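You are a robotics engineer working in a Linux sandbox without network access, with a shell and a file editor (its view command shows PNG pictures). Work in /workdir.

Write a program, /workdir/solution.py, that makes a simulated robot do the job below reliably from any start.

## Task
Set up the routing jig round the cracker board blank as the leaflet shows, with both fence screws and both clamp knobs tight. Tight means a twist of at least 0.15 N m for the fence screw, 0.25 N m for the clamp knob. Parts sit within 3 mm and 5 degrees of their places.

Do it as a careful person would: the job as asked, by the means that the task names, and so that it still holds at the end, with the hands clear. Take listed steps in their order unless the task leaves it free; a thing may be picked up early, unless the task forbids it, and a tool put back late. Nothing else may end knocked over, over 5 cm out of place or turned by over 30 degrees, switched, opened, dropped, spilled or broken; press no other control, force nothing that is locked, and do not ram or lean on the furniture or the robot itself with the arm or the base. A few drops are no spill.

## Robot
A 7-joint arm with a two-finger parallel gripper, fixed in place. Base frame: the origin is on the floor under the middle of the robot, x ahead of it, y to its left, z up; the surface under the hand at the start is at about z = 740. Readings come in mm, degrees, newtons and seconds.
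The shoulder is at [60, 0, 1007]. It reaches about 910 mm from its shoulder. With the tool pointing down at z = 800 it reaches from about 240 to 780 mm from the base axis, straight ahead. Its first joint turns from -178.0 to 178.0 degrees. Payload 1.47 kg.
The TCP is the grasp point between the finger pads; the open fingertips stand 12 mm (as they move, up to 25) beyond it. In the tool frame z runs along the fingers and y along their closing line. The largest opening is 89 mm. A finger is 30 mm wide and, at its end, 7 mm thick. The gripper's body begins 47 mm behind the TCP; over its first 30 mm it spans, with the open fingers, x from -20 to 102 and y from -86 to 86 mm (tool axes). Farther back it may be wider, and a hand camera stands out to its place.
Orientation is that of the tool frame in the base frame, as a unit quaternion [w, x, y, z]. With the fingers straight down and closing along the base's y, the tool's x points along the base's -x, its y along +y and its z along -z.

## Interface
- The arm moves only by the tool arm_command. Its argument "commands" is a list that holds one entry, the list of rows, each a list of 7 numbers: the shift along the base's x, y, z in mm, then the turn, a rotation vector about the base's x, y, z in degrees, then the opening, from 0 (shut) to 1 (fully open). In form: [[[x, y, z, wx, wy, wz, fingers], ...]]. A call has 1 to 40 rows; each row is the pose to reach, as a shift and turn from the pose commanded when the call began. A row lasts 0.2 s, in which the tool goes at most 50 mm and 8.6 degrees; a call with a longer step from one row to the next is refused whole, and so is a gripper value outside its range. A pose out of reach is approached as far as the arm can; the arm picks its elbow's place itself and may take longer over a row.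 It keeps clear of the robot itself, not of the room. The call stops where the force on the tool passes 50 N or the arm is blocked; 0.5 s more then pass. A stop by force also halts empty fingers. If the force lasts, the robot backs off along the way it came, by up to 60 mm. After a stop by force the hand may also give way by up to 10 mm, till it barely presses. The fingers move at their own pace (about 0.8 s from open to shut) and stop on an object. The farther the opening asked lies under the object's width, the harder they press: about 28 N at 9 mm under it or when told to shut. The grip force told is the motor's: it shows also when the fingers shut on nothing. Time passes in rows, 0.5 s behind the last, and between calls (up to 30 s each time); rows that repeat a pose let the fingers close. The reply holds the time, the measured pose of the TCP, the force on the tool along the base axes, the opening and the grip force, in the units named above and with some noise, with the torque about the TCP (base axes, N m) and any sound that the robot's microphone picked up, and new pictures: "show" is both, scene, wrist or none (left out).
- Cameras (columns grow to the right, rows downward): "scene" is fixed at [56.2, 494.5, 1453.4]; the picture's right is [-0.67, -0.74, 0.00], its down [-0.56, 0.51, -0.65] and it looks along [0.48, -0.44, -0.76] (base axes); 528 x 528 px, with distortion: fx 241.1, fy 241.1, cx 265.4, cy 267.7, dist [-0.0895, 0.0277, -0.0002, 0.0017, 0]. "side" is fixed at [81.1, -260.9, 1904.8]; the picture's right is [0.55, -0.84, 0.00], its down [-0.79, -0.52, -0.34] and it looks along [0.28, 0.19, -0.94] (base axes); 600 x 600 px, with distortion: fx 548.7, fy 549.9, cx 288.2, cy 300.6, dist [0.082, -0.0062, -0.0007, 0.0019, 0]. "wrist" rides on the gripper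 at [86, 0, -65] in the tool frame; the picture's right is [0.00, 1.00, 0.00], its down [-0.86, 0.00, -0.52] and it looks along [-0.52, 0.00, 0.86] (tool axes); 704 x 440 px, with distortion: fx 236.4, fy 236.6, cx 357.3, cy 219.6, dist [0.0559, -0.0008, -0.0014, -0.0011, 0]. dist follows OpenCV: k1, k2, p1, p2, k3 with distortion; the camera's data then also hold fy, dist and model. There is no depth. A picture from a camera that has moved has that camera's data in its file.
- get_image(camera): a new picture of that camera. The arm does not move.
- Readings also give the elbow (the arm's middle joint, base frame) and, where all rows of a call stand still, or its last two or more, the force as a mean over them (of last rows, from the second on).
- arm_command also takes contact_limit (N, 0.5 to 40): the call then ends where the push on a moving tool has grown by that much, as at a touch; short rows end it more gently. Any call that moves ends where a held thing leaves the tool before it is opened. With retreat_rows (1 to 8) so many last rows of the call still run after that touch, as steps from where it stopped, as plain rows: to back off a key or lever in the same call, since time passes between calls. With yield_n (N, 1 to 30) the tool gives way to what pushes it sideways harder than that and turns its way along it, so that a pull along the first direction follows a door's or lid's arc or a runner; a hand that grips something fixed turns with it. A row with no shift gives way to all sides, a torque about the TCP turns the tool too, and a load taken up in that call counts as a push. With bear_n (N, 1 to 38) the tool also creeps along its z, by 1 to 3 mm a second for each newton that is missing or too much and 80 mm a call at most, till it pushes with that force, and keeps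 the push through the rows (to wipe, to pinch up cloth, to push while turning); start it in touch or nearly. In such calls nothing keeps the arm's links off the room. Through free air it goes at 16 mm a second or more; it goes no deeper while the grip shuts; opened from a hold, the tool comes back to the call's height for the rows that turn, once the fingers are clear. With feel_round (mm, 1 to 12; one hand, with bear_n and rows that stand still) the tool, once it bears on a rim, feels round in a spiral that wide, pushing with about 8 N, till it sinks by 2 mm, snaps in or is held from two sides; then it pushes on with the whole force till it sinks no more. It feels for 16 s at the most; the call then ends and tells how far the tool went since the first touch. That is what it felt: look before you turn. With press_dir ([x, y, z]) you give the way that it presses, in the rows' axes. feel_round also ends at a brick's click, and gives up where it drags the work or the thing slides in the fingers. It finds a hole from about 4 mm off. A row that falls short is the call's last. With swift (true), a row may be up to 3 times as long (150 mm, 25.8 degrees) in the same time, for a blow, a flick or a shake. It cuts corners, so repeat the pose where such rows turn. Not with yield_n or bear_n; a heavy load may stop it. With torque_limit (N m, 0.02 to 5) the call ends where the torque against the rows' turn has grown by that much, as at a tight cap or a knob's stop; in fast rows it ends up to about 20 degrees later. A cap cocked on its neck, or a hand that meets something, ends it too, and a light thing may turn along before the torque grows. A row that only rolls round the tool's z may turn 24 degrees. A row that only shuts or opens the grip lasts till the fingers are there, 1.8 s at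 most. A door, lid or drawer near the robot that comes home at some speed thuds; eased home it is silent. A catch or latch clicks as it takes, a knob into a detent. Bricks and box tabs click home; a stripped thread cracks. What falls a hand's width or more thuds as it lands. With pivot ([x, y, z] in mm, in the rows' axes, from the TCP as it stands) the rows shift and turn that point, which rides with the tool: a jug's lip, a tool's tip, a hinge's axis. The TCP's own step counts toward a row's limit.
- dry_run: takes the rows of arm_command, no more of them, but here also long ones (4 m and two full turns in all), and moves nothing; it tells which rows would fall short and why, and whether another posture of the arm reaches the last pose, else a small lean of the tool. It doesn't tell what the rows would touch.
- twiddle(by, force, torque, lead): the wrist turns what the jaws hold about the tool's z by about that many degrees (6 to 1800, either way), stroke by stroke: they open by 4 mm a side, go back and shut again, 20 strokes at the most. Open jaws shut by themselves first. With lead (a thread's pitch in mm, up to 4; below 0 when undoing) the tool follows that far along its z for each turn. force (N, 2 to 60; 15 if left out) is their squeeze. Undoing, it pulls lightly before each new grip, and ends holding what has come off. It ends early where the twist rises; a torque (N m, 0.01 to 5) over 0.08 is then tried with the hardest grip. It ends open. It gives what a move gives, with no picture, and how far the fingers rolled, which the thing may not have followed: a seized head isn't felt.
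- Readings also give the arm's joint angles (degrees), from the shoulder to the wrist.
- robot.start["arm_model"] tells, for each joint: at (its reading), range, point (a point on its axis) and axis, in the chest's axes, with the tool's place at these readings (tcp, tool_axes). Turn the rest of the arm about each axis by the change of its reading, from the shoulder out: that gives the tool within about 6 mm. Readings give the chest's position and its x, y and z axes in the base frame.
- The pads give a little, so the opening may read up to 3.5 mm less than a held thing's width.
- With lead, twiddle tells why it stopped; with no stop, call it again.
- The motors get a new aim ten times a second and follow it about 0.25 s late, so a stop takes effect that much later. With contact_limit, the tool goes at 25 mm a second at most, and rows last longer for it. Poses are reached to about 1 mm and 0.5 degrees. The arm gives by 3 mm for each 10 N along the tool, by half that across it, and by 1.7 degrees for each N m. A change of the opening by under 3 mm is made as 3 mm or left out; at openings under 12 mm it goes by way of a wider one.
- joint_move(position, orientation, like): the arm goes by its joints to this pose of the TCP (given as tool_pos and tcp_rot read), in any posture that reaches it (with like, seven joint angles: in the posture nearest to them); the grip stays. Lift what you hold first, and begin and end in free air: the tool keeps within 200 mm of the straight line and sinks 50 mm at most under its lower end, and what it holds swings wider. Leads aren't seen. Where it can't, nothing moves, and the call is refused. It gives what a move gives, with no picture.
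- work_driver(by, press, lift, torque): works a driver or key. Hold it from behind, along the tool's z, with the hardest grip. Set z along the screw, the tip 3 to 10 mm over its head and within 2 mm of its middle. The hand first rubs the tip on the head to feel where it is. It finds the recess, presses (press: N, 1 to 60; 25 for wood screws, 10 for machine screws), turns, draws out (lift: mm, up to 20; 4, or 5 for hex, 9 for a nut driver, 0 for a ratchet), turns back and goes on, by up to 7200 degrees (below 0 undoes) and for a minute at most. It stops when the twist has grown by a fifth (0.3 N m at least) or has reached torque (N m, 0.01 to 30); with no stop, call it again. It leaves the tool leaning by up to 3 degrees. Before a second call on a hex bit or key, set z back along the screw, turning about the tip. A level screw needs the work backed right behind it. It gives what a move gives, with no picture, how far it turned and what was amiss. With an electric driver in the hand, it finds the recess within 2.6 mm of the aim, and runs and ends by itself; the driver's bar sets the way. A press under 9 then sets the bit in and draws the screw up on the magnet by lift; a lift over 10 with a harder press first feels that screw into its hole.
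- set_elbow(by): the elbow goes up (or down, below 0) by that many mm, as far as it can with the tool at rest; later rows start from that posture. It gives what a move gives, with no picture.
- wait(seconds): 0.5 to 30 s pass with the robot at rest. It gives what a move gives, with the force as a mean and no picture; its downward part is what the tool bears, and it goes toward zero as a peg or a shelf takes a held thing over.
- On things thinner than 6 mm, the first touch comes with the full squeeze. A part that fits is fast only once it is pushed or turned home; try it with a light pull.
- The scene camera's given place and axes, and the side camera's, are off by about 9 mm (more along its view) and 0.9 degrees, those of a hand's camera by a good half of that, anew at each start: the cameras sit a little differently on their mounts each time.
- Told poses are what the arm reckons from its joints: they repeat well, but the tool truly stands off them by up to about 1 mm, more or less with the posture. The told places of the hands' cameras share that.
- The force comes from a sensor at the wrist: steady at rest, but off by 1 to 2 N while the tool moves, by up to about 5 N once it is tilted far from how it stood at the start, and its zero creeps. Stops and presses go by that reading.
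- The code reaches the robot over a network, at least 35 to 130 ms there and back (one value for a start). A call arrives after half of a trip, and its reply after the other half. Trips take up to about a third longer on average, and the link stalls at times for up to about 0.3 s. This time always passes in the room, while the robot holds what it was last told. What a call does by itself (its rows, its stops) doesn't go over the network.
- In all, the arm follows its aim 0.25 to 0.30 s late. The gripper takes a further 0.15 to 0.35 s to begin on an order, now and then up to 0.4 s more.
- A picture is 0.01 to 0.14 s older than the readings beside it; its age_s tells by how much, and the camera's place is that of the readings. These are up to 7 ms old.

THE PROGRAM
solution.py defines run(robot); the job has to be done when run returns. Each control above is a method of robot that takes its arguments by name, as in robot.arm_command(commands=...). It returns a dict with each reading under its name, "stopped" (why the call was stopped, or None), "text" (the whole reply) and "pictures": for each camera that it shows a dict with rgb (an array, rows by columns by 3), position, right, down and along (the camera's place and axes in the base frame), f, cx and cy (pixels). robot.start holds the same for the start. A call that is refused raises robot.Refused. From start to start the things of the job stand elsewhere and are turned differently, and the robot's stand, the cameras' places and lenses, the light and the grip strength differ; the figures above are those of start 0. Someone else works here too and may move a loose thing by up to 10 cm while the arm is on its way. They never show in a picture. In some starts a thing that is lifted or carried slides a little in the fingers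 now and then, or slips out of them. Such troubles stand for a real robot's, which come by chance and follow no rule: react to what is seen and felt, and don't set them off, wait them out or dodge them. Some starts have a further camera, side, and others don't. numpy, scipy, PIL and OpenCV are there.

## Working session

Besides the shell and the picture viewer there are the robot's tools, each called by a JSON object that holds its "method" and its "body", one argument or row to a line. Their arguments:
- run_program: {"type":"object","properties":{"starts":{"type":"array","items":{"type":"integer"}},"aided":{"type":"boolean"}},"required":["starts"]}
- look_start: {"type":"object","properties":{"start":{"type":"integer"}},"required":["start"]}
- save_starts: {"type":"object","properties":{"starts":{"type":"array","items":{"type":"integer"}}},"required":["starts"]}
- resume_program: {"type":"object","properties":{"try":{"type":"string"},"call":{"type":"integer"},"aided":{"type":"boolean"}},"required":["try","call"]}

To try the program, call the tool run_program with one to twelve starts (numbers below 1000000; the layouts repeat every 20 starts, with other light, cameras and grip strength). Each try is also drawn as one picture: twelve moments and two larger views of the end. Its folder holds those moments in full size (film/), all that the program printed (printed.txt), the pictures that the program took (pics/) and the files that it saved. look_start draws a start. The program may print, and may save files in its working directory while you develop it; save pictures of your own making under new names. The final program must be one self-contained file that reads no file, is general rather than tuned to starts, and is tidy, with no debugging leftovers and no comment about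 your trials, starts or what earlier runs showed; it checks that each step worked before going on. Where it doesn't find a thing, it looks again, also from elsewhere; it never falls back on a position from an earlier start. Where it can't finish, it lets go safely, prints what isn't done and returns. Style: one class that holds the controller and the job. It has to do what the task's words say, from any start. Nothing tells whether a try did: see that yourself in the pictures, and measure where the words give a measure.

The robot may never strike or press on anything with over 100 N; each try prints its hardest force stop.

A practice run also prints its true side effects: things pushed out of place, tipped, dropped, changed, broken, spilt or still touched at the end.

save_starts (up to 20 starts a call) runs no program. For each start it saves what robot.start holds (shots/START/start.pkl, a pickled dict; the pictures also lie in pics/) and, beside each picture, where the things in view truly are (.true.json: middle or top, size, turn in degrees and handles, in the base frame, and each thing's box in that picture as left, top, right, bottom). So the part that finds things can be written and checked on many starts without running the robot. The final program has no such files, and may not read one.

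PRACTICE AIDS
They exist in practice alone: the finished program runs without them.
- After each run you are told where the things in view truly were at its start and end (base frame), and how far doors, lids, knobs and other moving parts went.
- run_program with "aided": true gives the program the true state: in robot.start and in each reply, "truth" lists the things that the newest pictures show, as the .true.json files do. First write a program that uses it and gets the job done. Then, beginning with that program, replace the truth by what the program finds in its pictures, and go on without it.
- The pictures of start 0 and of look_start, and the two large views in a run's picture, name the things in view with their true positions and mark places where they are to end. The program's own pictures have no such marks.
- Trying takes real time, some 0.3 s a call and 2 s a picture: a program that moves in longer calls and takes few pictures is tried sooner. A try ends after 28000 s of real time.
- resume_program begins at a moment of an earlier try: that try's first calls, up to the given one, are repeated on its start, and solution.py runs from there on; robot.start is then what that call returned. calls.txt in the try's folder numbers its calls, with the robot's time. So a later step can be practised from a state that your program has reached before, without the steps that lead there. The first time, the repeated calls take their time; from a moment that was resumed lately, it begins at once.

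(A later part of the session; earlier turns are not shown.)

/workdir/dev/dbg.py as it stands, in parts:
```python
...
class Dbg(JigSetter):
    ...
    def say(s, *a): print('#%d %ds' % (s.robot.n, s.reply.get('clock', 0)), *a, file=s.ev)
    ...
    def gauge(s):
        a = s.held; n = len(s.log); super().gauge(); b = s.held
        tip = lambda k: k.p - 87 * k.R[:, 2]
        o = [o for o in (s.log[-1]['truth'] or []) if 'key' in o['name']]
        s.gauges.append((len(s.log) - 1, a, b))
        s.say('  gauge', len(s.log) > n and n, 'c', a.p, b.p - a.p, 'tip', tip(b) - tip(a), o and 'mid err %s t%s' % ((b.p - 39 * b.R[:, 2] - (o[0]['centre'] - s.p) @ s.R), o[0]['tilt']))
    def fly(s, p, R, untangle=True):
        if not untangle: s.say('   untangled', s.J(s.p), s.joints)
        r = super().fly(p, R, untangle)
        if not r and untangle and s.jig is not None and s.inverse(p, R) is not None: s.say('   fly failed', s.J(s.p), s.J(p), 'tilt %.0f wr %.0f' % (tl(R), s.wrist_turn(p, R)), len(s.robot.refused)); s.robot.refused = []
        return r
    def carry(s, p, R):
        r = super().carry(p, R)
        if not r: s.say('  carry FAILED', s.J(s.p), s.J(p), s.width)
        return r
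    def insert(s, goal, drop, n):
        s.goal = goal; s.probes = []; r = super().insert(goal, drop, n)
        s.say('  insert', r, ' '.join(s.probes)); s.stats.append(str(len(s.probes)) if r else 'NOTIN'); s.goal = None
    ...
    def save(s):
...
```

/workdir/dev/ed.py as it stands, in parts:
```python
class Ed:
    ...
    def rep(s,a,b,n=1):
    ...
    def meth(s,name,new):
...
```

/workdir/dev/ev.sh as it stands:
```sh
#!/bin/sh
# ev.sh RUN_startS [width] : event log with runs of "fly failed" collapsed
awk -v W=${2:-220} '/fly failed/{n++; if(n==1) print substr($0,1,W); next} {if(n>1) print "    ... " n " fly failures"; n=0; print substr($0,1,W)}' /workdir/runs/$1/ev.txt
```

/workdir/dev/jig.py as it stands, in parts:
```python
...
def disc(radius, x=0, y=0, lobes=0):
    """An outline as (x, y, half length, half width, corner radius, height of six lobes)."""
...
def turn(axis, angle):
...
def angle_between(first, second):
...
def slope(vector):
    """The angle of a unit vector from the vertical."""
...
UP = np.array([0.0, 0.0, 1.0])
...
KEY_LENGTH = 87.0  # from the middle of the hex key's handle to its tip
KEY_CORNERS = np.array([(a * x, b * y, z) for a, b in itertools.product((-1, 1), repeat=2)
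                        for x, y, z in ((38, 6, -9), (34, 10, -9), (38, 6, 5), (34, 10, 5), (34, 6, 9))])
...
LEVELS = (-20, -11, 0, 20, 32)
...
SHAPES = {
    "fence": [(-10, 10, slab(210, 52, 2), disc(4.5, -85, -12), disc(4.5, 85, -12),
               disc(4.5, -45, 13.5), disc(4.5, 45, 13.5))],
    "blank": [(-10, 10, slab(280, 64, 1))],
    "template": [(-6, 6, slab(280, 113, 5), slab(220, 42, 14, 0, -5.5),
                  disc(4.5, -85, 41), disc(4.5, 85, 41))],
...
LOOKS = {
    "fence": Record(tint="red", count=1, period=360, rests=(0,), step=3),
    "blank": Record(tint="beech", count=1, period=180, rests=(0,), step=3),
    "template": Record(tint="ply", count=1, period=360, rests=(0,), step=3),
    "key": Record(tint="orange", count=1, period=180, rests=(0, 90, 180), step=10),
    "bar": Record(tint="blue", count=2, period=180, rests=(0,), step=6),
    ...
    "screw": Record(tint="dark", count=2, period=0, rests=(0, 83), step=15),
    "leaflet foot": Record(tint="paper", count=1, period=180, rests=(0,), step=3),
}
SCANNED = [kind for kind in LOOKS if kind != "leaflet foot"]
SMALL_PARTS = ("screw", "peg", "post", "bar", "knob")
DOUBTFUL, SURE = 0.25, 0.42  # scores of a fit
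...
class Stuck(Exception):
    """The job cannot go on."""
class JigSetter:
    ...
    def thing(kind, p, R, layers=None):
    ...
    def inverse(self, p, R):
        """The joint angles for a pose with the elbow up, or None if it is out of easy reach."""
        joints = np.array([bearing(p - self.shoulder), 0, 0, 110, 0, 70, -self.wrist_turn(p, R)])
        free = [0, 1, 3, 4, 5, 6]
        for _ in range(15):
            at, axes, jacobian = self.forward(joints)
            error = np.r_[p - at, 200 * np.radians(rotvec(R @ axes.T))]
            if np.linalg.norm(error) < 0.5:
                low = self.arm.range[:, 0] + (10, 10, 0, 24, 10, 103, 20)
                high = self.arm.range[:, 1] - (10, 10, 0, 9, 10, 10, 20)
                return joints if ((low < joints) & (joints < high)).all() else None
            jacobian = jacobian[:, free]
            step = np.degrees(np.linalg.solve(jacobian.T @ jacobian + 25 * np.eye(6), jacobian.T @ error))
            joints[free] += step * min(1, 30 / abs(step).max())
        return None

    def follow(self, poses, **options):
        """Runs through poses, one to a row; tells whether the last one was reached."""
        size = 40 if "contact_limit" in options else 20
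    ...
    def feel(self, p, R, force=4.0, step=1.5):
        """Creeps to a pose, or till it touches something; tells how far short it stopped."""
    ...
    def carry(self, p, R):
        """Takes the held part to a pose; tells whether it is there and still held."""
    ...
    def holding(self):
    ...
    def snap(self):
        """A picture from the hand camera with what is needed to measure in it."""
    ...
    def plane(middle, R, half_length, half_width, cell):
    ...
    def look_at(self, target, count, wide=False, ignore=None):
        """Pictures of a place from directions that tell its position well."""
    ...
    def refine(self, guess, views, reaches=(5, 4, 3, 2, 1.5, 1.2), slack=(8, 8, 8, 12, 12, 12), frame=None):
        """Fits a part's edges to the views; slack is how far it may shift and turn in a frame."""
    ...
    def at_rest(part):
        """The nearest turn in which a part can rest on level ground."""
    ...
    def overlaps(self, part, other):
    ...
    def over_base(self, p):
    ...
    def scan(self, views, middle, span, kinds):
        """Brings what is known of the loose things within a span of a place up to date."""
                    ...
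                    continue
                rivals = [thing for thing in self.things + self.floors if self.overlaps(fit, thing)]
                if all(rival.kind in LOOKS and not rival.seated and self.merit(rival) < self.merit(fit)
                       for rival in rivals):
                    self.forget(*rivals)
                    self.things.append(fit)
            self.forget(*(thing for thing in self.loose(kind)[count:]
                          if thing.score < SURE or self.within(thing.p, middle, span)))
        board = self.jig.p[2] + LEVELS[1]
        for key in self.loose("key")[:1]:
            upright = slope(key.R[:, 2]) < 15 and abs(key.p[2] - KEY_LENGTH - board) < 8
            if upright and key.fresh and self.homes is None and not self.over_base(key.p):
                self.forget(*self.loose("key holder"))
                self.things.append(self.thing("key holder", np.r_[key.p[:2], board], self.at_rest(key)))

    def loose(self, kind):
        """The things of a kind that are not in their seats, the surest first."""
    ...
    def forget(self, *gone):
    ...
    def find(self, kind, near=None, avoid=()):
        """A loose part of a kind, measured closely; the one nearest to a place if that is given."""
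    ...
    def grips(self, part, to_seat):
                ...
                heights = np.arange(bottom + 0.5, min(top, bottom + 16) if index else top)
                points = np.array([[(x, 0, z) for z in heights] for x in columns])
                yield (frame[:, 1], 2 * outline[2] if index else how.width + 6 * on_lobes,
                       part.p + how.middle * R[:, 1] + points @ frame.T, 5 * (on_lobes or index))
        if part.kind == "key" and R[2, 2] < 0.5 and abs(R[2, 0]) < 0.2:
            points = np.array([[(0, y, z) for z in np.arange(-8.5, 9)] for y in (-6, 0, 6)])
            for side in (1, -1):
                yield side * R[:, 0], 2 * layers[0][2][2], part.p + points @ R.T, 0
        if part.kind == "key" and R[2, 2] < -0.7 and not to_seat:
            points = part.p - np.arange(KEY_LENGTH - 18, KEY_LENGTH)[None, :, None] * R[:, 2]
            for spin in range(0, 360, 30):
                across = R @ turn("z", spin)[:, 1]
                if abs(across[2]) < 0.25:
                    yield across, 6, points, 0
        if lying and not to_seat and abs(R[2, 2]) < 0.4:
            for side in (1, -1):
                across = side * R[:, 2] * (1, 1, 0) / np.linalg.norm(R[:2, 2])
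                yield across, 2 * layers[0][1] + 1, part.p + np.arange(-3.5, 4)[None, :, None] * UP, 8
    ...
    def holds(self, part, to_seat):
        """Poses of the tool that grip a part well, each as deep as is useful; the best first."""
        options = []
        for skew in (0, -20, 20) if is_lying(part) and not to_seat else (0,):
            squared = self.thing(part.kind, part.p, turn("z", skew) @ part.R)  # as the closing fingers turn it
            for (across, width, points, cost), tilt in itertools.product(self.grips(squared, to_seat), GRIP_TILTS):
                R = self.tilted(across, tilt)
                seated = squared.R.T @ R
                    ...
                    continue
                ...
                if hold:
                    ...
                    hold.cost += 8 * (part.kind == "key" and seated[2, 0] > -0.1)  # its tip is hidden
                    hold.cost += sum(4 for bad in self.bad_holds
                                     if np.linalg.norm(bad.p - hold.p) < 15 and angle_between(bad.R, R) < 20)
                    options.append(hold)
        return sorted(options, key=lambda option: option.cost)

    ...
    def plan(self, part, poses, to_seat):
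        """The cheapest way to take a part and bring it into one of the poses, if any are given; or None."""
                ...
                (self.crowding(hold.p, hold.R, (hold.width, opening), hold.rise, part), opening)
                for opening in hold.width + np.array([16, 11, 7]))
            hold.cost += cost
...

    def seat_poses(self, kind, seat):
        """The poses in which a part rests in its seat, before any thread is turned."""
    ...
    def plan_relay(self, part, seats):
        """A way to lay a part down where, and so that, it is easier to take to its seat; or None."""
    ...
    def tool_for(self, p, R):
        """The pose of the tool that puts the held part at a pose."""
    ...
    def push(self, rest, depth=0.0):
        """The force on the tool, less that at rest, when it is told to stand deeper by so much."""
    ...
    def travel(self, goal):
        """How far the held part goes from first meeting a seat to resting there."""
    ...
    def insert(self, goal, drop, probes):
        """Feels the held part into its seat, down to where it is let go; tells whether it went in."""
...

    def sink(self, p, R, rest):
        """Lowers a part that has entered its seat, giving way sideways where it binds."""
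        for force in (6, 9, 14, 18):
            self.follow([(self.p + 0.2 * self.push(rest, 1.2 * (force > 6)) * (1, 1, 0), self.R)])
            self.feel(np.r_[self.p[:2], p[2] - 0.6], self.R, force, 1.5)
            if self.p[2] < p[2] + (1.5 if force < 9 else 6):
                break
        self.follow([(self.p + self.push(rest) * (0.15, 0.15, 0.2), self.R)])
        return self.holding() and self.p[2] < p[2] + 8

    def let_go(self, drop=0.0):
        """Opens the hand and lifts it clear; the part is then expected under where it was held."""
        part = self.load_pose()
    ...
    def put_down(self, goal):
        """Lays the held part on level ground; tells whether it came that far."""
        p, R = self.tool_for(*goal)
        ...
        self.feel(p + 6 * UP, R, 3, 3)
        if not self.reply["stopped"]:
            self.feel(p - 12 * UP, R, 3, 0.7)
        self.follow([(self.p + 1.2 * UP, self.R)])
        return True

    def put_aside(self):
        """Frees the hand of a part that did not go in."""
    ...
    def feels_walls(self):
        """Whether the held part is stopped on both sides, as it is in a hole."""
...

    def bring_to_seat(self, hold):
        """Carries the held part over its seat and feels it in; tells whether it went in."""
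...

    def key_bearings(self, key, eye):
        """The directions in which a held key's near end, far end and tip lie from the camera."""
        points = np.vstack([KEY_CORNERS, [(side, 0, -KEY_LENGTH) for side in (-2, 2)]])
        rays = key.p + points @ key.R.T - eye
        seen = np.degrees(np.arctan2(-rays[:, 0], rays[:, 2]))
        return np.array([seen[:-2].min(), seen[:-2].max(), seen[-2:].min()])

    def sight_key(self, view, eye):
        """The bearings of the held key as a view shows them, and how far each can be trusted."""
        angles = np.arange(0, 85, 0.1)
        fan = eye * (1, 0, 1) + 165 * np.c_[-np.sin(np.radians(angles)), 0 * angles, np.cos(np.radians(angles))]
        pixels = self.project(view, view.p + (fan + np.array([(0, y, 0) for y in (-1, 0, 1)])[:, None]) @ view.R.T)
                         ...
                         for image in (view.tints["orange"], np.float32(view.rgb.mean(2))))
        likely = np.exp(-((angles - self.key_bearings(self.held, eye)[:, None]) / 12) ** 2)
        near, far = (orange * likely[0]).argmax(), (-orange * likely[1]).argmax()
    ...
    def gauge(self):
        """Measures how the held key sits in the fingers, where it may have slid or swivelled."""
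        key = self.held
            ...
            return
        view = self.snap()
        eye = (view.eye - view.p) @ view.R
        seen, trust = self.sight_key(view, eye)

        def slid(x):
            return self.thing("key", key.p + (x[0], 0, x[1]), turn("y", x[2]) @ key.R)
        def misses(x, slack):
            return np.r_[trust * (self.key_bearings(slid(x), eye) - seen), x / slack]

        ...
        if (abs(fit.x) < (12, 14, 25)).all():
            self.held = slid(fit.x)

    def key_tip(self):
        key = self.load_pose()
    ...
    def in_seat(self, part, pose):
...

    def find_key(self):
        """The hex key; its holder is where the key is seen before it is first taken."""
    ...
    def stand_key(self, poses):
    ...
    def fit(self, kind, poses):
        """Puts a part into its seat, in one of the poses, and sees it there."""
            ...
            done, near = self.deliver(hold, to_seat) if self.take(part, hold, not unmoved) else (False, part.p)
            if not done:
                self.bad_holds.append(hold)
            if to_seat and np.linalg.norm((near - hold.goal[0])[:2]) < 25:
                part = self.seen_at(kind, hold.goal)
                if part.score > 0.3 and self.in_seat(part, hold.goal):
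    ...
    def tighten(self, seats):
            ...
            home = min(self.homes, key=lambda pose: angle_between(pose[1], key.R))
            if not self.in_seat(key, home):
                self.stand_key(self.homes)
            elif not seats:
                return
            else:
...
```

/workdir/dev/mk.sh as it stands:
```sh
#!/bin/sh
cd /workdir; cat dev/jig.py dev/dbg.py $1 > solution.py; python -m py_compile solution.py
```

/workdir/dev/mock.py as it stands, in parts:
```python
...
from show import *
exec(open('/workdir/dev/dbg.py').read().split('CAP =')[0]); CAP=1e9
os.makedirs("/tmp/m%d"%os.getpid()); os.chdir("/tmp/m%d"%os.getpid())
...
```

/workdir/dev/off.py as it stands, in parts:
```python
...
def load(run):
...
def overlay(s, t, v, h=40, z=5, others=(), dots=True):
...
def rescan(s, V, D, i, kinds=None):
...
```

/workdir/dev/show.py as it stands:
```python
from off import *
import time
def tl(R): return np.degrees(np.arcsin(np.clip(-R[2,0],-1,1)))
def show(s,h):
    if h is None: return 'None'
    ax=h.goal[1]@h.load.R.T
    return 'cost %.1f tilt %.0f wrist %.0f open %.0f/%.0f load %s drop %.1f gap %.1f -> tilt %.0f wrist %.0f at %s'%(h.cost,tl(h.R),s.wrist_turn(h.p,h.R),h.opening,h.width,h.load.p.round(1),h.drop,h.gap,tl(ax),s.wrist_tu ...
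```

```bash
cd /workdir; sed -n '/    def view_pose/,/    def dark_spots/p' dev/jig.py; cat dev/ed.py; grep -n "in LOOKS\|key holder\|self.homes" dev/jig.py; cat dev/o47.py | head -40
```

```text
    def view_pose(self, target, yaw, tilt, distance, raised=0.0):
        """The tool's pose that shows a target at a distance, raised above the picture's middle."""
        R = self.attitude(yaw, tilt)
        sight = R @ turn("y", raised - 31) @ UP
        return Record(p=target - distance * sight - R @ (86, 0, -65), R=R, sight=sight, distance=distance)

    def look_at(self, target, count, wide=False, ignore=None):
        """Pictures of a place from directions that tell its position well."""
        self.grip(0)
        distances = (230, 270, 320) if wide else (170, 205, 250, 310)
        options, out = [], bearing(target - self.shoulder)
        screens = [thing for thing in self.things if thing is not ignore]
        for yaw, tilt, raised in itertools.product(range(-120, 121, 30), (0, -20, -40), (4, 22)):
            for distance in distances:
                pose = self.view_pose(target, out + yaw, tilt, distance, raised)
                if pose.p[2] > self.jig.p[2] + 85 and self.room(pose.p, pose.R, 0, self.things) > 14:
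                    pose.joints = self.inverse(pose.p, pose.R)
                    ray = target - np.arange(25, 140, 5)[:, None] * pose.sight
                    hidden = any(self.distance(thing, ray).min() < 6 for thing in screens)
                    pose.weight = (0.1 if hidden else 1.0) * (1 + tilt / 150 - raised / 100) * (200 / distance) ** 2
                    options += [] if pose.joints is None else [pose]
                    break

        def doubt(poses):
            known = sum(pose.weight * (np.eye(3) - np.outer(pose.sight, pose.sight)) for pose in poses)
            return np.trace(np.linalg.inv(known + 0.02 * np.eye(3)))

        def way(pose):
            return abs(pose.joints - self.joints).max()

        views, taken = [], []
        while options and len(views) < count:
            chosen = []
            while len(chosen) < min(count - len(views), len(options)):
                chosen.append(min((pose for pose in options if not any(pose is c for c in chosen)),
                                  key=lambda pose: doubt(taken + chosen + [pose]) * (1 + way(pose) / 2000)))
            pose = min(chosen, key=way)
            options = [other for other in options if other is not pose]
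            if self.fly(pose.p, pose.R):
                taken.append(pose)
                views.append(self.snap())
        return views

    # ------------------------------------------------------------------ the base

    def dark_spots(self, view, grid):
class Ed:
    def __init__(s, f='/workdir/dev/jig.py'): s.f=f; s.s=open(f).read()
    def rep(s,a,b,n=1):
        assert s.s.count(a)==n, (s.s.count(a), a)
        s.s=s.s.replace(a,b)
    def meth(s,name,new):
        "replace a whole method"
        import re
        m=re.search(r'\n    def %s\(.*?(?=\n\n    (?:def |@|# ---|patience)|\n\n\n)'%name, s.s, re.S); assert m, name
        s.s=s.s[:m.start()]+('\n'+new.strip('\n') if new else '')+s.s[m.end()+(0 if new else 1):]
    def save(s):
        compile(s.s,s.f,'exec'); open(s.f,'w').write(s.s)
98:    "key holder": [(0, 41, disc(11), disc(5))],
124:SCANNED = [kind for kind in LOOKS if kind != "leaflet foot"]
199:        self.homes = None         # the poses of the hex key in its holder
815:        for tilt in LOOKS[kind].rests:
895:        twins = [thing for thing in screens if thing.kind != part.kind and thing.kind in LOOKS
991:        return (self.distance(other, points) < (-1 if other.kind in LOOKS else -3)).mean() > 0.12
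1023:                if all(rival.kind in LOOKS and not rival.seated and self.merit(rival) < self.merit(fit)
1032:            if upright and key.fresh and self.homes is None and not self.over_base(key.p):
1033:                self.forget(*self.loose("key holder"))
1034:                self.things.append(self.thing("key holder", np.r_[key.p[:2], board], self.at_rest(key)))
1727:        if self.homes is None:
1728:            if not self.loose("key holder"):
1730:            holder = self.loose("key holder")[0]
1731:            self.homes = [(holder.p + KEY_LENGTH * UP, turn("z", spin) @ holder.R) for spin in (0, 180)]
1756:            self.stand_key(self.homes)
1824:            home = min(self.homes, key=lambda pose: angle_between(pose[1], key.R))
1826:                self.stand_key(self.homes)
from show import *
import time
for run,k in (('024_start210',7),('024_start219',10),('024_start214',14),('024_start208',17),('024_start214',8),('024_start202',9)):
    s,V,D=load(run); vs,m=rescan(s,V,D,k,['key'])
    t=s.loose('key')[0]; h=s.loose('key holder')[0]
    homes=[(h.p+KEY_LENGTH*UP, turn('z',a)@h.R) for a in (0,180)]
    t0=time.time()
    for step in range(4):
        hold=s.plan(t,homes,True)
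        if hold: print(run,k,step,'SEAT',show(s,hold)); break
        hold=s.plan_relay(t,homes); print(run,k,step,'tilt %.0f'%slope(t.R[:,2]),'relay',show(s,hold), hold and 'goal tilt %.0f'%slope(hold.goal[1][:,2]))
        if not hold: break
        s.forget(t); t=s.thing('key',*hold.goal); t.score=.7; s.things.append(t)
    print('   %.0fs'%(time.time()-t0))
```

```bash
cd /workdir/dev
cat > e90.py <<'E'
from ed import Ed
e=Ed()
e.rep('''    "leaflet foot": Record(tint="paper", count=1, period=180, rests=(0,), step=3),
}
SCANNED = [kind for kind in LOOKS if kind != "leaflet foot"]
''','''    "key holder": Record(tint="brown", count=1, period=0, rests=(0,), step=360),
    "leaflet foot": Record(tint="paper", count=1, period=180, rests=(0,), step=3),
}
SCANNED = [kind for kind in LOOKS if kind not in ("key holder", "leaflet foot")]
''')
e.rep("thing.kind != part.kind and thing.kind in LOOKS","thing.kind != part.kind and thing.kind in SCANNED")
e.rep("-1 if other.kind in LOOKS else -3","-1 if other.kind in SCANNED else -3")
e.rep("if all(rival.kind in LOOKS and","if all(rival.kind in SCANNED and")
e.rep('''        board = self.jig.p[2] + LEVELS[1]
        for key in self.loose("key")[:1]:
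            upright = slope(key.R[:, 2]) < 15 and abs(key.p[2] - KEY_LENGTH - board) < 8
            if upright and key.fresh and self.homes is None and not self.over_base(key.p):
                self.forget(*self.loose("key holder"))
                self.things.append(self.thing("key holder", np.r_[key.p[:2], board], self.at_rest(key)))
''','''            if kind == "key" and self.homes is None:
                self.note_holder()

    def note_holder(self):
        """Books the holder under a hex key that stands upright on a parts board."""
        board = self.jig.p[2] + LEVELS[1]
        for key in self.loose("key")[:1]:
            upright = slope(key.R[:, 2]) < 15 and abs(key.p[2] - KEY_LENGTH - board) < 8
            if upright and key.fresh and not self.over_base(key.p):
                holder = self.thing("key holder", np.r_[key.p[:2], board], self.at_rest(key))
                self.forget(*self.loose("key holder"))
                self.forget(*(socket for socket in self.loose("socket") if self.overlaps(socket, holder)))
                self.things.append(holder)
''')
# wing grip
e.rep('''        if part.kind == "key" and R[2, 2] < -0.7 and not to_seat:
''','''        if part.kind == "key" and abs(R[2, 2]) < 0.2 and not to_seat:
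            for side, wing in itertools.product((1, -1), repeat=2):
                points = np.array([[(wing * x, y, 0) for y in np.arange(-9.5, 10)] for x in (16, 24, 32)])
                yield side * R[:, 2], 18, part.p + points @ R.T, 6
        if part.kind == "key" and R[2, 2] < -0.7 and not to_seat:
''')
# narrower opening on repeats
e.rep('''                    hold.cost += sum(4 for bad in self.bad_holds
                                     if np.linalg.norm(bad.p - hold.p) < 15 and angle_between(bad.R, R) < 20)
''','''                    hold.failures = sum(np.linalg.norm(bad.p - hold.p) < 15 and angle_between(bad.R, R) < 20
                                        for bad in self.bad_holds)
                    hold.cost += 4 * hold.failures
''')
e.rep("for opening in hold.width + np.array([16, 11, 7]))","for opening in hold.width + np.array([16, 11, 7])[min(hold.failures, 2):])")
e.meth('sink','''
    def sink(self, p, R, rest):
        """Lowers a part that has entered its seat, giving way sideways where it binds."""
        key = self.held.kind == "key"  # it is not forced, as it slides the last of the way when it is let go
        for force in (6, 9) if key else (6, 9, 14, 18):
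            self.follow([(self.p + 0.2 * self.push(rest, 1.2 * (force > 6)) * (1, 1, 0), self.R)])
            self.feel(np.r_[self.p[:2], p[2] - 0.6], self.R, force, 1.5)
            if self.p[2] < p[2] + (1.5 if force < 9 else 6):
                break
        self.follow([(self.p + self.push(rest) * (0.15, 0.15, 0.2), self.R)])
        return self.holding() and self.p[2] < p[2] + (20 if key else 8)
''')
e.rep('''        if not self.reply["stopped"]:
            self.feel(p - 12 * UP, R, 3, 0.7)
        self.follow([(self.p + 1.2 * UP, self.R)])
        return True
''','''        if not self.reply["stopped"]:
            self.feel(p + (0.7 if self.held.kind == "screw" else -12) * UP, R, 3, 0.7)
        if self.reply["stopped"]:
            self.follow([(self.p + 1.2 * UP, self.R)])
        return True
''')
e.rep('''        """Lays the held part on level ground; tells whether it came that far."""''','''        """Lays the held part on level ground, a screw without pressing on it; tells whether it came that far."""''')
e.meth('bring_to_seat','''
    def present(self, goal):
        """Carries the held part over a seat; a key that swivels on the way is gauged anew."""
        for _ in range(3):
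            bearings = self.gauge() if self.held.kind == "key" else None
            if not self.carry(*self.tool_for(goal[0] + (self.travel(goal) + 14) * UP, goal[1])):
                return False
            if bearings is None or abs(self.sight_key(self.snap())[0] - bearings)[:2].max() < 0.8:
                break
        return True

    def bring_to_seat(self, hold):
        """Feels the held part into its seat; tells whether it went in."""
        key = self.held.kind == "key"
        for probes in (7, 30, 30) if key else (30,):
            if self.present(hold.goal):
                height = self.p[2] + 8
                if self.insert(hold.goal, hold.drop, probes) and (not key or self.feels_walls()):
                    return True
                self.feel(np.r_[self.p[:2], height], self.R, 25, 5)
        return False
''')
e.rep('''    def key_bearings(self, key, eye):
        """The directions in which a held key's near end, far end and tip lie from the camera."""
        points = np.vstack([KEY_CORNERS, [(side, 0, -KEY_LENGTH) for side in (-2, 2)]])
        rays = key.p + points @ key.R.T - eye
''','''    def key_bearings(self, key, view):
        """The directions in which a held key's near end, far end and tip lie from the camera."""
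        points = np.vstack([KEY_CORNERS, [(side, 0, -KEY_LENGTH) for side in (-2, 2)]])
        rays = key.p + points @ key.R.T - (view.eye - view.p) @ view.R
''')
e.rep('''    def sight_key(self, view, eye):
        """The bearings of the held key as a view shows them, and how far each can be trusted."""
        angles = np.arange(0, 85, 0.1)
''','''    def sight_key(self, view):
        """The bearings of the held key as a view shows them, and how far each can be trusted."""
        angles, eye = np.arange(0, 85, 0.1), (view.eye - view.p) @ view.R
''')
e.rep("self.key_bearings(self.held, eye)","self.key_bearings(self.held, view)")
e.rep("self.key_bearings(slid(x), eye)","self.key_bearings(slid(x), view)")
e.rep('''            return
        view = self.snap()
        eye = (view.eye - view.p) @ view.R
        seen, trust = self.sight_key(view, eye)
''','''            return None
        view = self.snap()
        seen, trust = self.sight_key(view)
''')
e.rep('''            self.held = slid(fit.x)
''','''            self.held = slid(fit.x)
        return seen
''')
e.rep('''        """Measures how the held key sits in the fingers, where it may have slid or swivelled."""''','''        """Measures how the held key has slid or swivelled in the fingers; gives the bearings that it saw."""''')
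e.meth('find_key','''
    def note_homes(self):
        holder = self.loose("key holder")[0]
        self.homes = [(holder.p + KEY_LENGTH * UP, turn("z", spin) @ holder.R) for spin in (0, 180)]

    def find_key(self):
        """The hex key; its holder is where the key is seen before it is first taken."""
        key = self.find("key")
        if not self.loose("key holder"):
            raise Stuck("the hex key's holder was not found")
        self.note_homes()
        return key

    def find_holder(self):
        """Measures the key's holder afresh, as its board may have been pushed."""
        holder = self.loose("key holder")[0]
        views = self.look_at(holder.p + 30 * UP, 3, False, holder)
        self.forget(holder)
        guesses = [self.thing(holder.kind, p, holder.R) for p in self.plane(holder.p, self.jig.R, 28, 28, 7).reshape(-1, 3)]
        best = max((self.refine(guess, views, slack=(8, 8, 0.02, 0.02, 0.02, 0.02)) for guess in guesses),
                   key=lambda fit: fit.score)
        self.things.append(best if best.score > SURE and np.linalg.norm(best.p - holder.p) > 2 else holder)
        self.note_homes()
''')
e.rep('''            if not self.in_seat(key, home):
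                self.stand_key(self.homes)
''','''            if not self.in_seat(key, home):
                self.find_holder()
                self.stand_key(self.homes)
''')
e.rep('''            if not done:
                self.bad_holds.append(hold)
''','''            if not done:
                self.bad_holds.append(hold)
                avoid += [part.p] * unmoved
''')
e.rep('''        guesses = [self.thing(holder.kind, p, holder.R) for p in self.plane(holder.p, self.jig.R, 28, 28, 7).reshape(-1, 3)]
        best = max((self.refine(guess, views, slack=(8, 8, 0.02, 0.02, 0.02, 0.02)) for guess in guesses),
                   key=lambda fit: fit.score)
''','''        places = self.plane(holder.p, self.jig.R, 28, 28, 7).reshape(-1, 3)
        best = max((self.refine(self.thing(holder.kind, p, holder.R), views, slack=(8, 8) + (0.02,) * 4)
                    for p in places), key=lambda fit: fit.score)
''')
e.save()
d=Ed('/workdir/dev/dbg.py')
d.rep("a = s.held; n = len(s.log); super().gauge(); b = s.held","a = s.held; n = len(s.log); s.gauging = True; r = super().gauge(); s.gauging = False; b = s.held; s.brg = r")
d.rep("""o[0]['tilt']))
    def fly""","""o[0]['tilt']))
        return r
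    gauging = False
    def sight_key(s, view):
        r = super().sight_key(view)
        if not s.gauging:
            s.say('  recheck', view.n, r[0] - s.brg)
            if abs(r[0] - s.brg)[:2].max() >= 0.8: s.stats.append('SWIVEL')
        return r
    def find_holder(s):
        a = s.loose('key holder')[0]; n = len(s.log); super().find_holder(); b = s.loose('key holder')[0]; s.say('  holder', n, b.p - a.p, '%.2f' % b.score)
    def fly""")
d.save()
E
python3 e90.py; awk 'length>120' jig.py; sed -n '/    def plane/,/^$/p' jig.py
cat > o83.py <<'E'
from show import *
import time
J=lambda p:(s.jig.R.T@(p-s.jig.p)).round(1)
s,V,D=load('027_start512')
part,seats,st=D['plans'][1]; s.things,s.floors=pickle.loads(st)
t=min(s.loose('key'),key=lambda k:np.linalg.norm(k.p-part.p)); s.note_homes(); homes=s.homes
t0=time.time()
for step in range(3):
    hold=s.plan(t,homes,True)
    if hold: print(step,'SEAT',show(s,hold)); break
    hold=s.plan_relay(t,homes); print(step,'relay',show(s,hold))
    if not hold: break
    s.forget(t); t=s.thing('key',*hold.goal); t.score=.7; s.things.append(t)
print('%.0fs'%(time.time()-t0))
# holder refit with the key in it, from a wrong start
for run,k in (('027_start512',10),('027_start502',11),('027_start502',18)):
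    s,V,D=load(run); vs,m=rescan(s,V,D,k,['key'])
    s.look_at=lambda *a: vs
    h=s.loose('key holder')[0]; p0=h.p.copy(); h.p=h.p+(9,-15,0)
    t0=time.time(); s.find_holder(); b=s.loose('key holder')[0]; print(run,b.p-p0,b.score,'%.0fs'%(time.time()-t0))
E
python3 o83.py
```

```text
    def plane(middle, R, half_length, half_width, cell):
        x, y = np.meshgrid(np.arange(-half_length, half_length + 1e-6, cell),
                           np.arange(-half_width, half_width + 1e-6, cell))
        return middle + np.stack([x, y, 0 * x], -1) @ R.T

0 relay cost 19.6 tilt -0 wrist 8 open 34/18 load [-22.    0.   18.4] drop 0.0 gap 3.6 -> tilt -0 wrist 6 at [ -0. -55.  10.]
1 SEAT cost 19.2 tilt -55 wrist -84 open 83/76 load [-10.   -0.    8.2] drop 0.0 gap 1.1 -> tilt 35 wrist -133 at [475.  34.  76.]
4s
027_start512 [  9. -15.   0.] 0.0 2s
027_start502 [-0.27 -1.07  0.  ] 0.44023703322697283 3s
027_start502 [-1.9   0.17  0.  ] 0.4348953399379196 3s
```

```bash
cd /workdir/dev; cat > o84.py <<'E'
from show import *
rows=[]
for run,k in (('027_start512',10),('027_start502',11),('027_start502',18)):
    s,V,D=load(run); vs,m=rescan(s,V,D,k,['key'])
    h=s.loose('key holder')[0]
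    rows.append(np.hstack([overlay(s,h,v,40,4,others=s.loose('key')) for v in vs]))
    s.forget(h)
    for r,hole,top in ((11,5,41),(10,5,41),(9,5,41),(8.5,4.5,41),(8,4.5,41),(9,4.5,40),(9,4.5,42)):
        SHAPES['key holder']=[(0,top,disc(r),disc(hole))]; s.cache.pop(('edges','key holder'),None)
        f=s.refine(s.thing(h.kind,h.p,h.R),vs,slack=(8,8)+(0.02,)*4); print(run,r,hole,top,f.p-h.p,'%.2f'%f.score)
    SHAPES['key holder']=[(0,41,disc(11),disc(5))]
cv2.imwrite('/workdir/pics/a.png',np.vstack(rows)[...,::-1])
E
python3 o84.py
```

```text
027_start512 11 5 41 [-0.49 -0.76  0.  ] 0.39
027_start512 10 5 41 [0.07 0.15 0.  ] 0.82
027_start512 9 5 41 [ 0.93  0.47 -0.  ] 0.56
027_start512 8.5 4.5 41 [1.54 0.82 0.  ] 0.55
027_start512 8 4.5 41 [ 1.64  1.59 -0.  ] 0.55
027_start512 9 4.5 40 [ 0.73  0.57 -0.  ] 0.57
027_start512 9 4.5 42 [ 1.14  0.3  -0.  ] 0.58
027_start502 11 5 41 [-0.32 -1.09  0.  ] 0.44
027_start502 10 5 41 [-0.17  0.15 -0.  ] 0.71
027_start502 9 5 41 [ 0.27  0.88 -0.  ] 0.52
027_start502 8.5 4.5 41 [0.46 1.62 0.  ] 0.52
027_start502 8 4.5 41 [ 0.94  1.92 -0.  ] 0.51
027_start502 9 4.5 40 [ 0.28  0.95 -0.  ] 0.52
027_start502 9 4.5 42 [ 0.17  1.02 -0.  ] 0.52
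027_start502 11 5 41 [-1.91  0.19  0.  ] 0.43
027_start502 10 5 41 [-0.77  0.33  0.  ] 0.80
027_start502 9 5 41 [ 0.16  0.53 -0.  ] 0.55
027_start502 8.5 4.5 41 [ 0.95  0.39 -0.  ] 0.54
027_start502 8 4.5 41 [ 1.59  0.37 -0.  ] 0.60
027_start502 9 4.5 40 [ 0.24  0.4  -0.  ] 0.54
027_start502 9 4.5 42 [ 0.22  0.4  -0.  ] 0.53
```

View /workdir/pics/a.png

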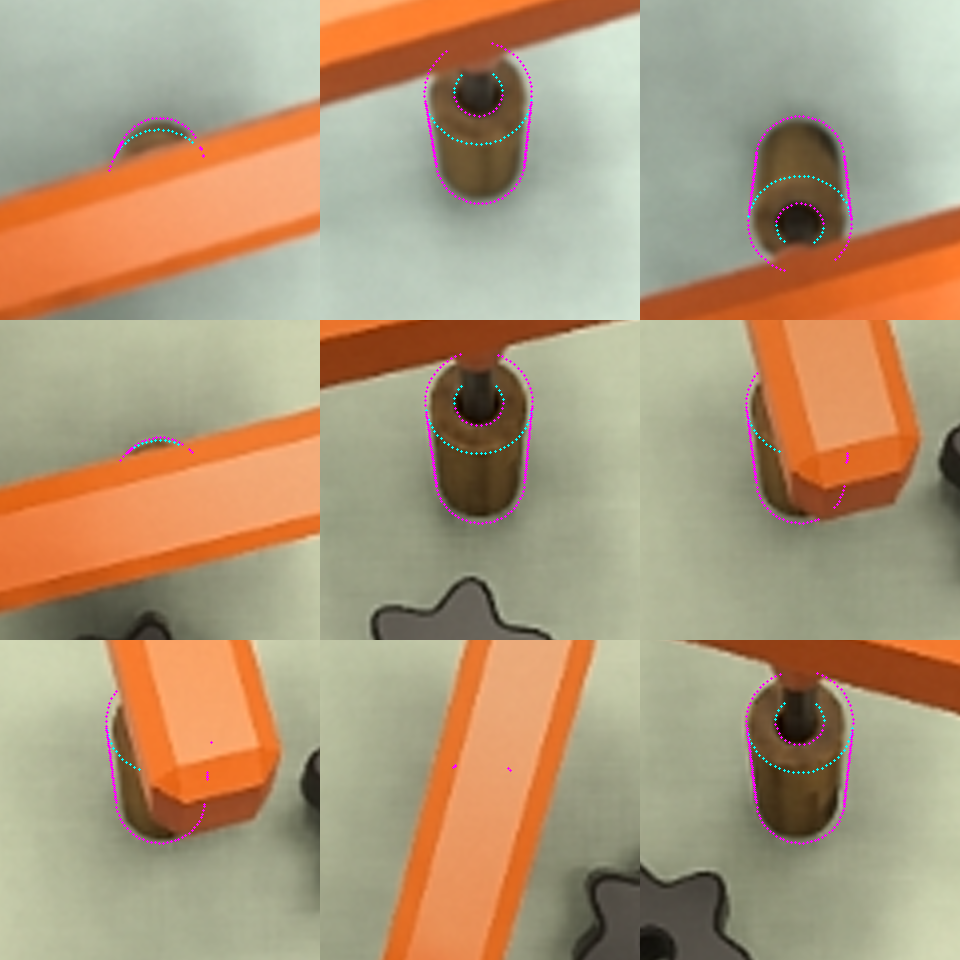

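```bash
cd /workdir/dev; sed -i 's/"key holder": \[(0, 41, disc(11), disc(5))\]/"key holder": [(0, 41, disc(10), disc(5))]/' jig.py; python3 o83.py | tail -3; cat > o85.py <<'E'
from show import *
J=lambda p:(s.jig.R.T@(p-s.jig.p)).round().astype(int).tolist()[:2]
for run in ('027_start515','027_start509'):
    s,V,D=load(run); vs,m=rescan(s,V,D,0)
    print(run,[(J(t.p),round(float(t.score),2)) for t in s.loose('socket')],[J(t.p) for t in s.loose('key holder')])
    if '515' in run:
        n,m,sp,k,st=D['scans'][2]; s.scan([V[i] for i in n],m,sp,k)
        print([(J(t.p),round(float(t.score),2)) for t in s.loose('socket')])
        t=min(s.loose('screw'),key=lambda t:np.linalg.norm(t.p-m)); seats=s.seat_poses('screw',(45,57,11))
        print(show(s,s.plan(t,seats,True)),show(s,s.plan_relay(t,seats)))
E
python3 o85.py; cat mock.py | head -60
```

```text
027_start512 [0.07 0.15 0.  ] 0.8154933639684847 2s
027_start502 [-0.21  0.1  -0.  ] 0.7225524589066787 3s
027_start502 [-0.77  0.33  0.  ] 0.7995683148856503 3s
027_start515 [([395, -160], 0.84), ([275, -160], 0.79), ([280, -93], 0.79), ([335, -160], 0.74), ([345, -93], 0.73), ([515, -161], 0.66), ([455, -160], 0.54)] [[475, 35]]
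[([275, -160], 0.79), ([280, -93], 0.79), ([335, -160], 0.74), ([345, -93], 0.73), ([395, -160], 0.72), ([515, -161], 0.66), ([455, -160], 0.42)]
None cost 12.5 tilt -0 wrist 24 open 42/35 load [-0.  -0.  19.8] drop 0.0 gap 1.1 -> tilt 0 wrist 5 at [ -0. -15.   6.]
027_start509 [([275, -160], 0.78), ([335, -159], 0.76), ([395, -159], 0.75), ([280, -93], 0.74), ([345, -92], 0.68), ([515, -161], 0.66), ([475, 35], 0.62)] [[475, 36]]
"kinematic dry run of the whole job on a logged scene (no contacts, no pictures)"
import sys, os, time
from show import *
exec(open('/workdir/dev/dbg.py').read().split('CAP =')[0]); CAP=1e9
os.makedirs("/tmp/m%d"%os.getpid()); os.chdir("/tmp/m%d"%os.getpid())
class Mock:
    class Refused(Exception): pass
    def __init__(m,start): m.start=start
    def rep(m,stopped=None):
        s=m.s; j=s.inverse(m.p,m.R)
        if j is None: s.say('   out of easy reach',s.J(m.p))
        return {'tool_pos':m.p,'tcp_rot':np.roll(Rotation.from_matrix(m.R).as_quat(),1),'joint angles':s.joints if j is None else j,'width':m.w,'wrist_force':[0,0,0.],'torque':[0,0,m.T],'stopped':stopped,'text':''}
    def arm_command(m,commands,**o):
        import json; json.dumps([commands,o]); rows=np.array(commands[0]); assert 1<=len(rows)<=40,len(rows)
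        d=np.diff(np.vstack([np.zeros(7),rows]),axis=0); assert np.linalg.norm(d[:,:3],axis=1).max()<=50
        Rs=[np.eye(3)]+[rotation(r[3:6]) for r in rows]; a=max(angle_between(x,y) for x,y in zip(Rs,Rs[1:]))
        assert a<=8.6 or (a<=24 and abs(m.R[2,2])>0.999),a
        r=rows[-1]; m.p=m.p+r[:3]; m.R=rotation(r[3:6])@m.R
        m.w=max(r[6]*89,m.obj) if r[6]==0 else r[6]*89
        if r[6]>0: m.T=0
        if 'torque_limit' in o: m.T+=0.5; return m.rep('torque')
        if r[5]>0.5: m.T=0
        return m.rep()
    def joint_move(m,position,orientation,like):
        m.p=np.array(position); m.R=Rotation.from_quat(np.roll(orientation,-1)).as_matrix(); return m.rep()
class M(Dbg):
    def find(s,kind,near=None,avoid=()):
        L=[t for t in s.loose(kind) if not any(np.linalg.norm(t.p-p)<12 for p in avoid)] or s.loose(kind)
        if not L: raise Stuck('none '+kind)
        t=min(L,key=lambda t:np.linalg.norm(t.p-(s.jig.p if near is None else near))); s.say(' find',s.d(t)); return t
    def has_moved(s,p): return False
    def feels_walls(s): super().feels_walls(); return True
    def inspect(s,p): return p
    def gauge(s): s.carry(*s.tool_for(s.on_jig(0,-65,122),s.jig.R@turn("z",90*np.sign(s.held.R[0,0]))))
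    def take(s,part,hold,check): s.robot.r.obj=hold.width; return super().take(part,hold,check)
    def spin(s,part,seat): s.robot.r.obj=HANDLING[part.kind].width; return super().spin(part,seat)
    def feel(s,p,R,force=4.0,step=1.5):
        if s.driving is not None and force==2.5: p=p+11*UP
        return super().feel(p,R,force,step)
    def put_down(s,goal):
        r=super().put_down(goal); s.glide(*s.tool_for(*goal)); return r
    def seen_at(s,kind,pose):
        t=s.thing(kind,*pose); t.score=0.8; return t
def scene(run):
    s0,V,D=load(run); r=Mock(D['start']); s=M(r); r.s=s
    s.jig=s0.jig; s.mount=s0.mount; s.things,s.floors=pickle.loads(D['scans'][1][4])
    r.p,r.R=s.overhead(); r.w=0; r.obj=0; r.T=0; s.note(r.rep()); return s
if __name__=='__main__':
  for run in sys.argv[1:]:
    s=scene(run); t=time.time()
    for kind,seats in STEPS:
        try: s.do_step(kind,seats)
        except Stuck as e: s.stats.append('STUCK:'+str(e))
    s.park(); print(run,'%ds'%(time.time()-t),' '.join(s.stats)); os.system('grep -E "drive .*arc|reach|failed|FAILED" ev.txt | cut -c1-120 | head -6; cp ev.txt /tmp/ev_'+run+'.txt')
```

```bash
cd /workdir/dev; sed -i 's/-1 if other.kind in SCANNED else -3/-1 if other.kind in LOOKS else -3/' jig.py; python3 o85.py | tail -1; timeout 500 python3 mock.py 027_start508; grep -h "/35 " ../runs/02[3-7]_*/ev.txt | cut -c1-140 | head
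```

```text
027_start509 [([275, -160], 0.78), ([335, -159], 0.76), ([395, -159], 0.75), ([280, -93], 0.74), ([345, -92], 0.68), ([515, -161], 0.66), ([455, -160], 0.49)] [[475, 36]]
027_start508 51s fe 3 noplan sc> sc 3 T noplan noplan noplan noplan noplan noplan noplan noplan noplan noplan noplan noplan STUCK:the screw did not go into its place pe 3 pe 3 pe 3 bl 3 te 3 po 3 po 3 ba 3 ba 3 kn 3 T kn 3 T
#87 184s   take cost 19.9 tilt -38 wr 64 open 42/35 load [-12.    0.   20.5] drop 0.0 gap 0.8 -> tilt -38 wr 30 [ -0. -55.   6.]
#255 508s   take cost 13.4 tilt -0 wr 80 open 46/35 load [10.   0.  19.8] drop 0.0 gap 1.1 -> tilt -0 wr 4 [ -0. -55.   6.]
#207 385s   take cost 13.0 tilt -0 wr -123 open 46/35 load [-0.  -0.  19.8] drop 0.0 gap 1.1 -> tilt 0 wr -119 [  0. -55.   6.]
#110 195s   take cost 17.2 tilt -45 wr -78 open 51/35 load [-12.   -0.   21.3] drop 0.0 gap 1.4 -> tilt -45 wr -40 [ -0. -55.   6.]
#93 181s   take cost 10.3 tilt -0 wr 40 open 51/35 load [ 2.   0.  19.8] drop 0.0 gap 1.1 -> tilt 0 wr 5 [  0. -55.   6.]
#100 193s   take cost 39.3 tilt -63 wr -30 open 42/35 load [-12.   -0.   20.5] drop 0.0 gap 1.2 -> tilt -63 wr -90 [ 80. -55.   6.]
#94 190s   take cost 16.5 tilt -0 wr -116 open 42/35 load [ 0.  -0.  19.8] drop 0.0 gap 1.1 -> tilt -0 wr -53 [ -0. -55.   6.]
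#244 490s   take cost 12.8 tilt -0 wr 81 open 51/35 load [10.  -0.  19.8] drop 0.0 gap 1.1 -> tilt -0 wr 1 [ -0. -55.   6.]
#93 189s   take cost 10.3 tilt -0 wr 40 open 51/35 load [ 2.   0.  19.8] drop 0.0 gap 1.1 -> tilt 0 wr 10 [ -0. -55.   6.]
#100 199s   take cost 13.5 tilt -0 wr 24 open 42/35 load [-0.  -0.  19.8] drop 0.0 gap 1.1 -> tilt 0 wr -61 [-80. -55.   6.]
```

```bash
cd /workdir/dev; grep -v "^#[0-9]* 0s   insert\|gripped" /tmp/ev_027_start508.txt | cut -c1-150 | sed -n 1,30p; sh ev.sh 027_start508 150 | sed -n 8,50p | grep -v "gripped\|insert\|spin\|seen_at"
```

```text
#0 0s == fence [ 0.  43.5 10. ] 0s real
#0 0s  find fence 0.84 [-411.8 -135.8   -1. ] t0 y-2.7 
#0 0s   take cost 3.4 tilt -0 wr 42 open 68/52 load [ 0.  -0.  13.9] drop 0.0 gap 1.7 -> tilt 0 wr 101 [ 0. 44. 10.]
#19 0s == screw [45. 57. 16.] 0s real
#19 0s  find screw 0.65 [-451.4  109.7  -10.8] t121 y-2.0 
#19 0s  NO PLAN 0
#19 0s  find screw 0.79 [ 510.4 -181.1   -5.4] t83 y145.9 
#19 0s   take cost 12.3 tilt -0 wr -64 open 14/7 load [-16.9   0.   20.7] drop 0.0 gap 1.5 -> tilt -0 wr -53 [ -0. -55.   6.]
#33 0s  find screw 0.42 [ -0.  -55.    5.6] t83 y-150.0 
#33 0s   take cost 16.8 tilt -50 wr -56 open 29/13 load [-2.9 -0.  32.1] drop 9.0 gap 1.0 -> tilt 33 wr -45 [45. 57. 16.]
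#87 0s   spin True 0.00 [-255 w13.0>13.0 T0.00] 0.00 [-300 w13.0>13.0 T0.00] 0.00 [-300 w13.0>13.0 T0.00] 0.00 [-300 w13.0>13.0 T0.00] 0.00 [-300 w13.
#87 0s == screw [-45.  57.  16.] 22s real
#87 0s  find screw 0.65 [-451.4  109.7  -10.8] t121 y-2.0 
#87 0s  NO PLAN 2
#87 0s  find screw 0.65 [-451.4  109.7  -10.8] t121 y-2.0 
#87 0s  NO PLAN 3
#87 0s  find screw 0.65 [-451.4  109.7  -10.8] t121 y-2.0 
#87 0s  NO PLAN 4
#87 0s  find screw 0.65 [-451.4  109.7  -10.8] t121 y-2.0 
#87 0s  NO PLAN 5
#87 0s  find screw 0.65 [-451.4  109.7  -10.8] t121 y-2.0 
#87 0s  NO PLAN 6
#87 0s  find screw 0.65 [-451.4  109.7  -10.8] t121 y-2.0 
#87 0s  NO PLAN 7
#87 0s  find screw 0.65 [-451.4  109.7  -10.8] t121 y-2.0 
#87 0s  NO PLAN 8
#87 0s  find screw 0.65 [-451.4  109.7  -10.8] t121 y-2.0 
#87 0s  NO PLAN 9
#87 0s  find screw 0.65 [-451.4  109.7  -10.8] t121 y-2.0 
#87 0s  NO PLAN 10
#86 175s == screw [45. 57. 16.] 420s real
#93 188s   scan 3 [-451.4  109.7  -10.8] (160, 160) screw:0.79,0.35
#93 188s  inspect 2 NONE for screw 0.42 [-451.4  109.7  -10.8] t121 y-2.0 
#101 204s  inspect 4 screw 0.80 [ 510.5 -181.2   -5.4] t83 y103.0 
#101 204s   take cost 12.3 tilt -0 wr -63 open 14/7 load [-16.9   0.   20.7] drop 0.0 gap 1.5 -> tilt -0 wr -55 [ -0. -55.   6.]
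#133 286s  inspect 5 screw 0.77 [  0.3 -53.2   5.6] t83 y142.6 
#133 286s   take cost 16.9 tilt -50 wr -60 open 29/13 load [-2.9 -0.  32.1] drop 9.0 gap 1.0 -> tilt 33 wr -49 [45. 57. 16.]
#244 466s == screw [-45.  57.  16.] 846s real
#251 478s   scan 7 [-307.2   92.2    6.7] (160, 160) screw:0.26
#251 478s  inspect 6 NONE for screw 0.30 [-307.2   92.2    6.7] t20 y5.1 
#258 493s   scan 9 [-171.8  -18.1   37.2] (160, 160) screw:0.53
#258 493s  inspect 8 NONE for screw 0.22 [-171.8  -18.1   37.2] t7 y-0.7 
#265 505s   scan 11 [-327.8  100.5   -1. ] (160, 160) screw:0.31
#265 505s  inspect 10 NONE for screw 0.42 [-327.8  100.5   -1. ] t85 y0.6 
#273 521s   scan 13 [-218.8  202.8   -2.2] (160, 160) screw:0.67
#273 521s  inspect 12 NONE for screw 0.26 [-218.8  202.8   -2.2] t37 y-4.2 
#280 537s   scan 15 [-369.7   56.2   -9.6] (160, 160) screw:0.44
#280 537s  inspect 14 NONE for screw 0.42 [-369.7   56.2   -9.6] t88 y55.1 
#297 567s   scan 16 [-0. 30.  0.] (600, 270) fence: blank:0.69 template:0.64 key:0.84 bar:0.81,0.76 knob:0.80,0.77 post:0.63,0.59 peg:0.82,0.80,0.68 s
#306 610s  inspect 17 screw 0.84 [469.2  94.6  -5.4] t83 y159.0 
#306 610s  NO PLAN 1
#313 622s  inspect 18 screw 0.83 [469.3  94.7  -5.4] t83 y153.0 
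#313 622s  NO PLAN 2
#320 638s  inspect 19 key 0.90 [475.2  35.3  76. ] t0 y0.0 
#320 638s == key [-45.  57.  87.] 1072s real
#327 653s  inspect 20 key 0.90 [475.2  35.2  76. ] t0 y-0.0 
#327 653s   take cost 4.9 tilt 20 wr 139 open 36/20 load [-2.7 -0.   8.9] drop 0.0 gap 20.0 -> tilt 20 wr 96 [-45.  57.  87.]
#344 690s   gauge 74 c [-2.9 -0.   8.3] [0.6 0.  0.4] tip [0.7 0.  0.3] []
#376 732s   walls True ['2.1 [-0.2  0.1 -0.2]', '1.5 [ 1.6 -0.2 -0.6]', '3.8 [-1.  -1.9  0.3]']
#390 759s  inspect 21 screw 0.81 [469.1  94.6  -5.4] t83 y161.1 
#390 759s   take cost 7.5 tilt -20 wr -12 open 20/13 load [ 3.6  0.  27.1] drop 0.0 gap 1.3 -> tilt -20 wr -41 [ -0. -55.   6.]
#417 822s == key [475.2  35.3  76. ] 1279s real
#424 834s  inspect 22 key 0.93 [-45.1  61.2  71.8] t0 y0.1 
```

```bash
cd /workdir; cp dev/jig.py dev/jig_v9.py; sh dev/mk.sh; python3 -c "import solution"
```

```text
(no output)
```

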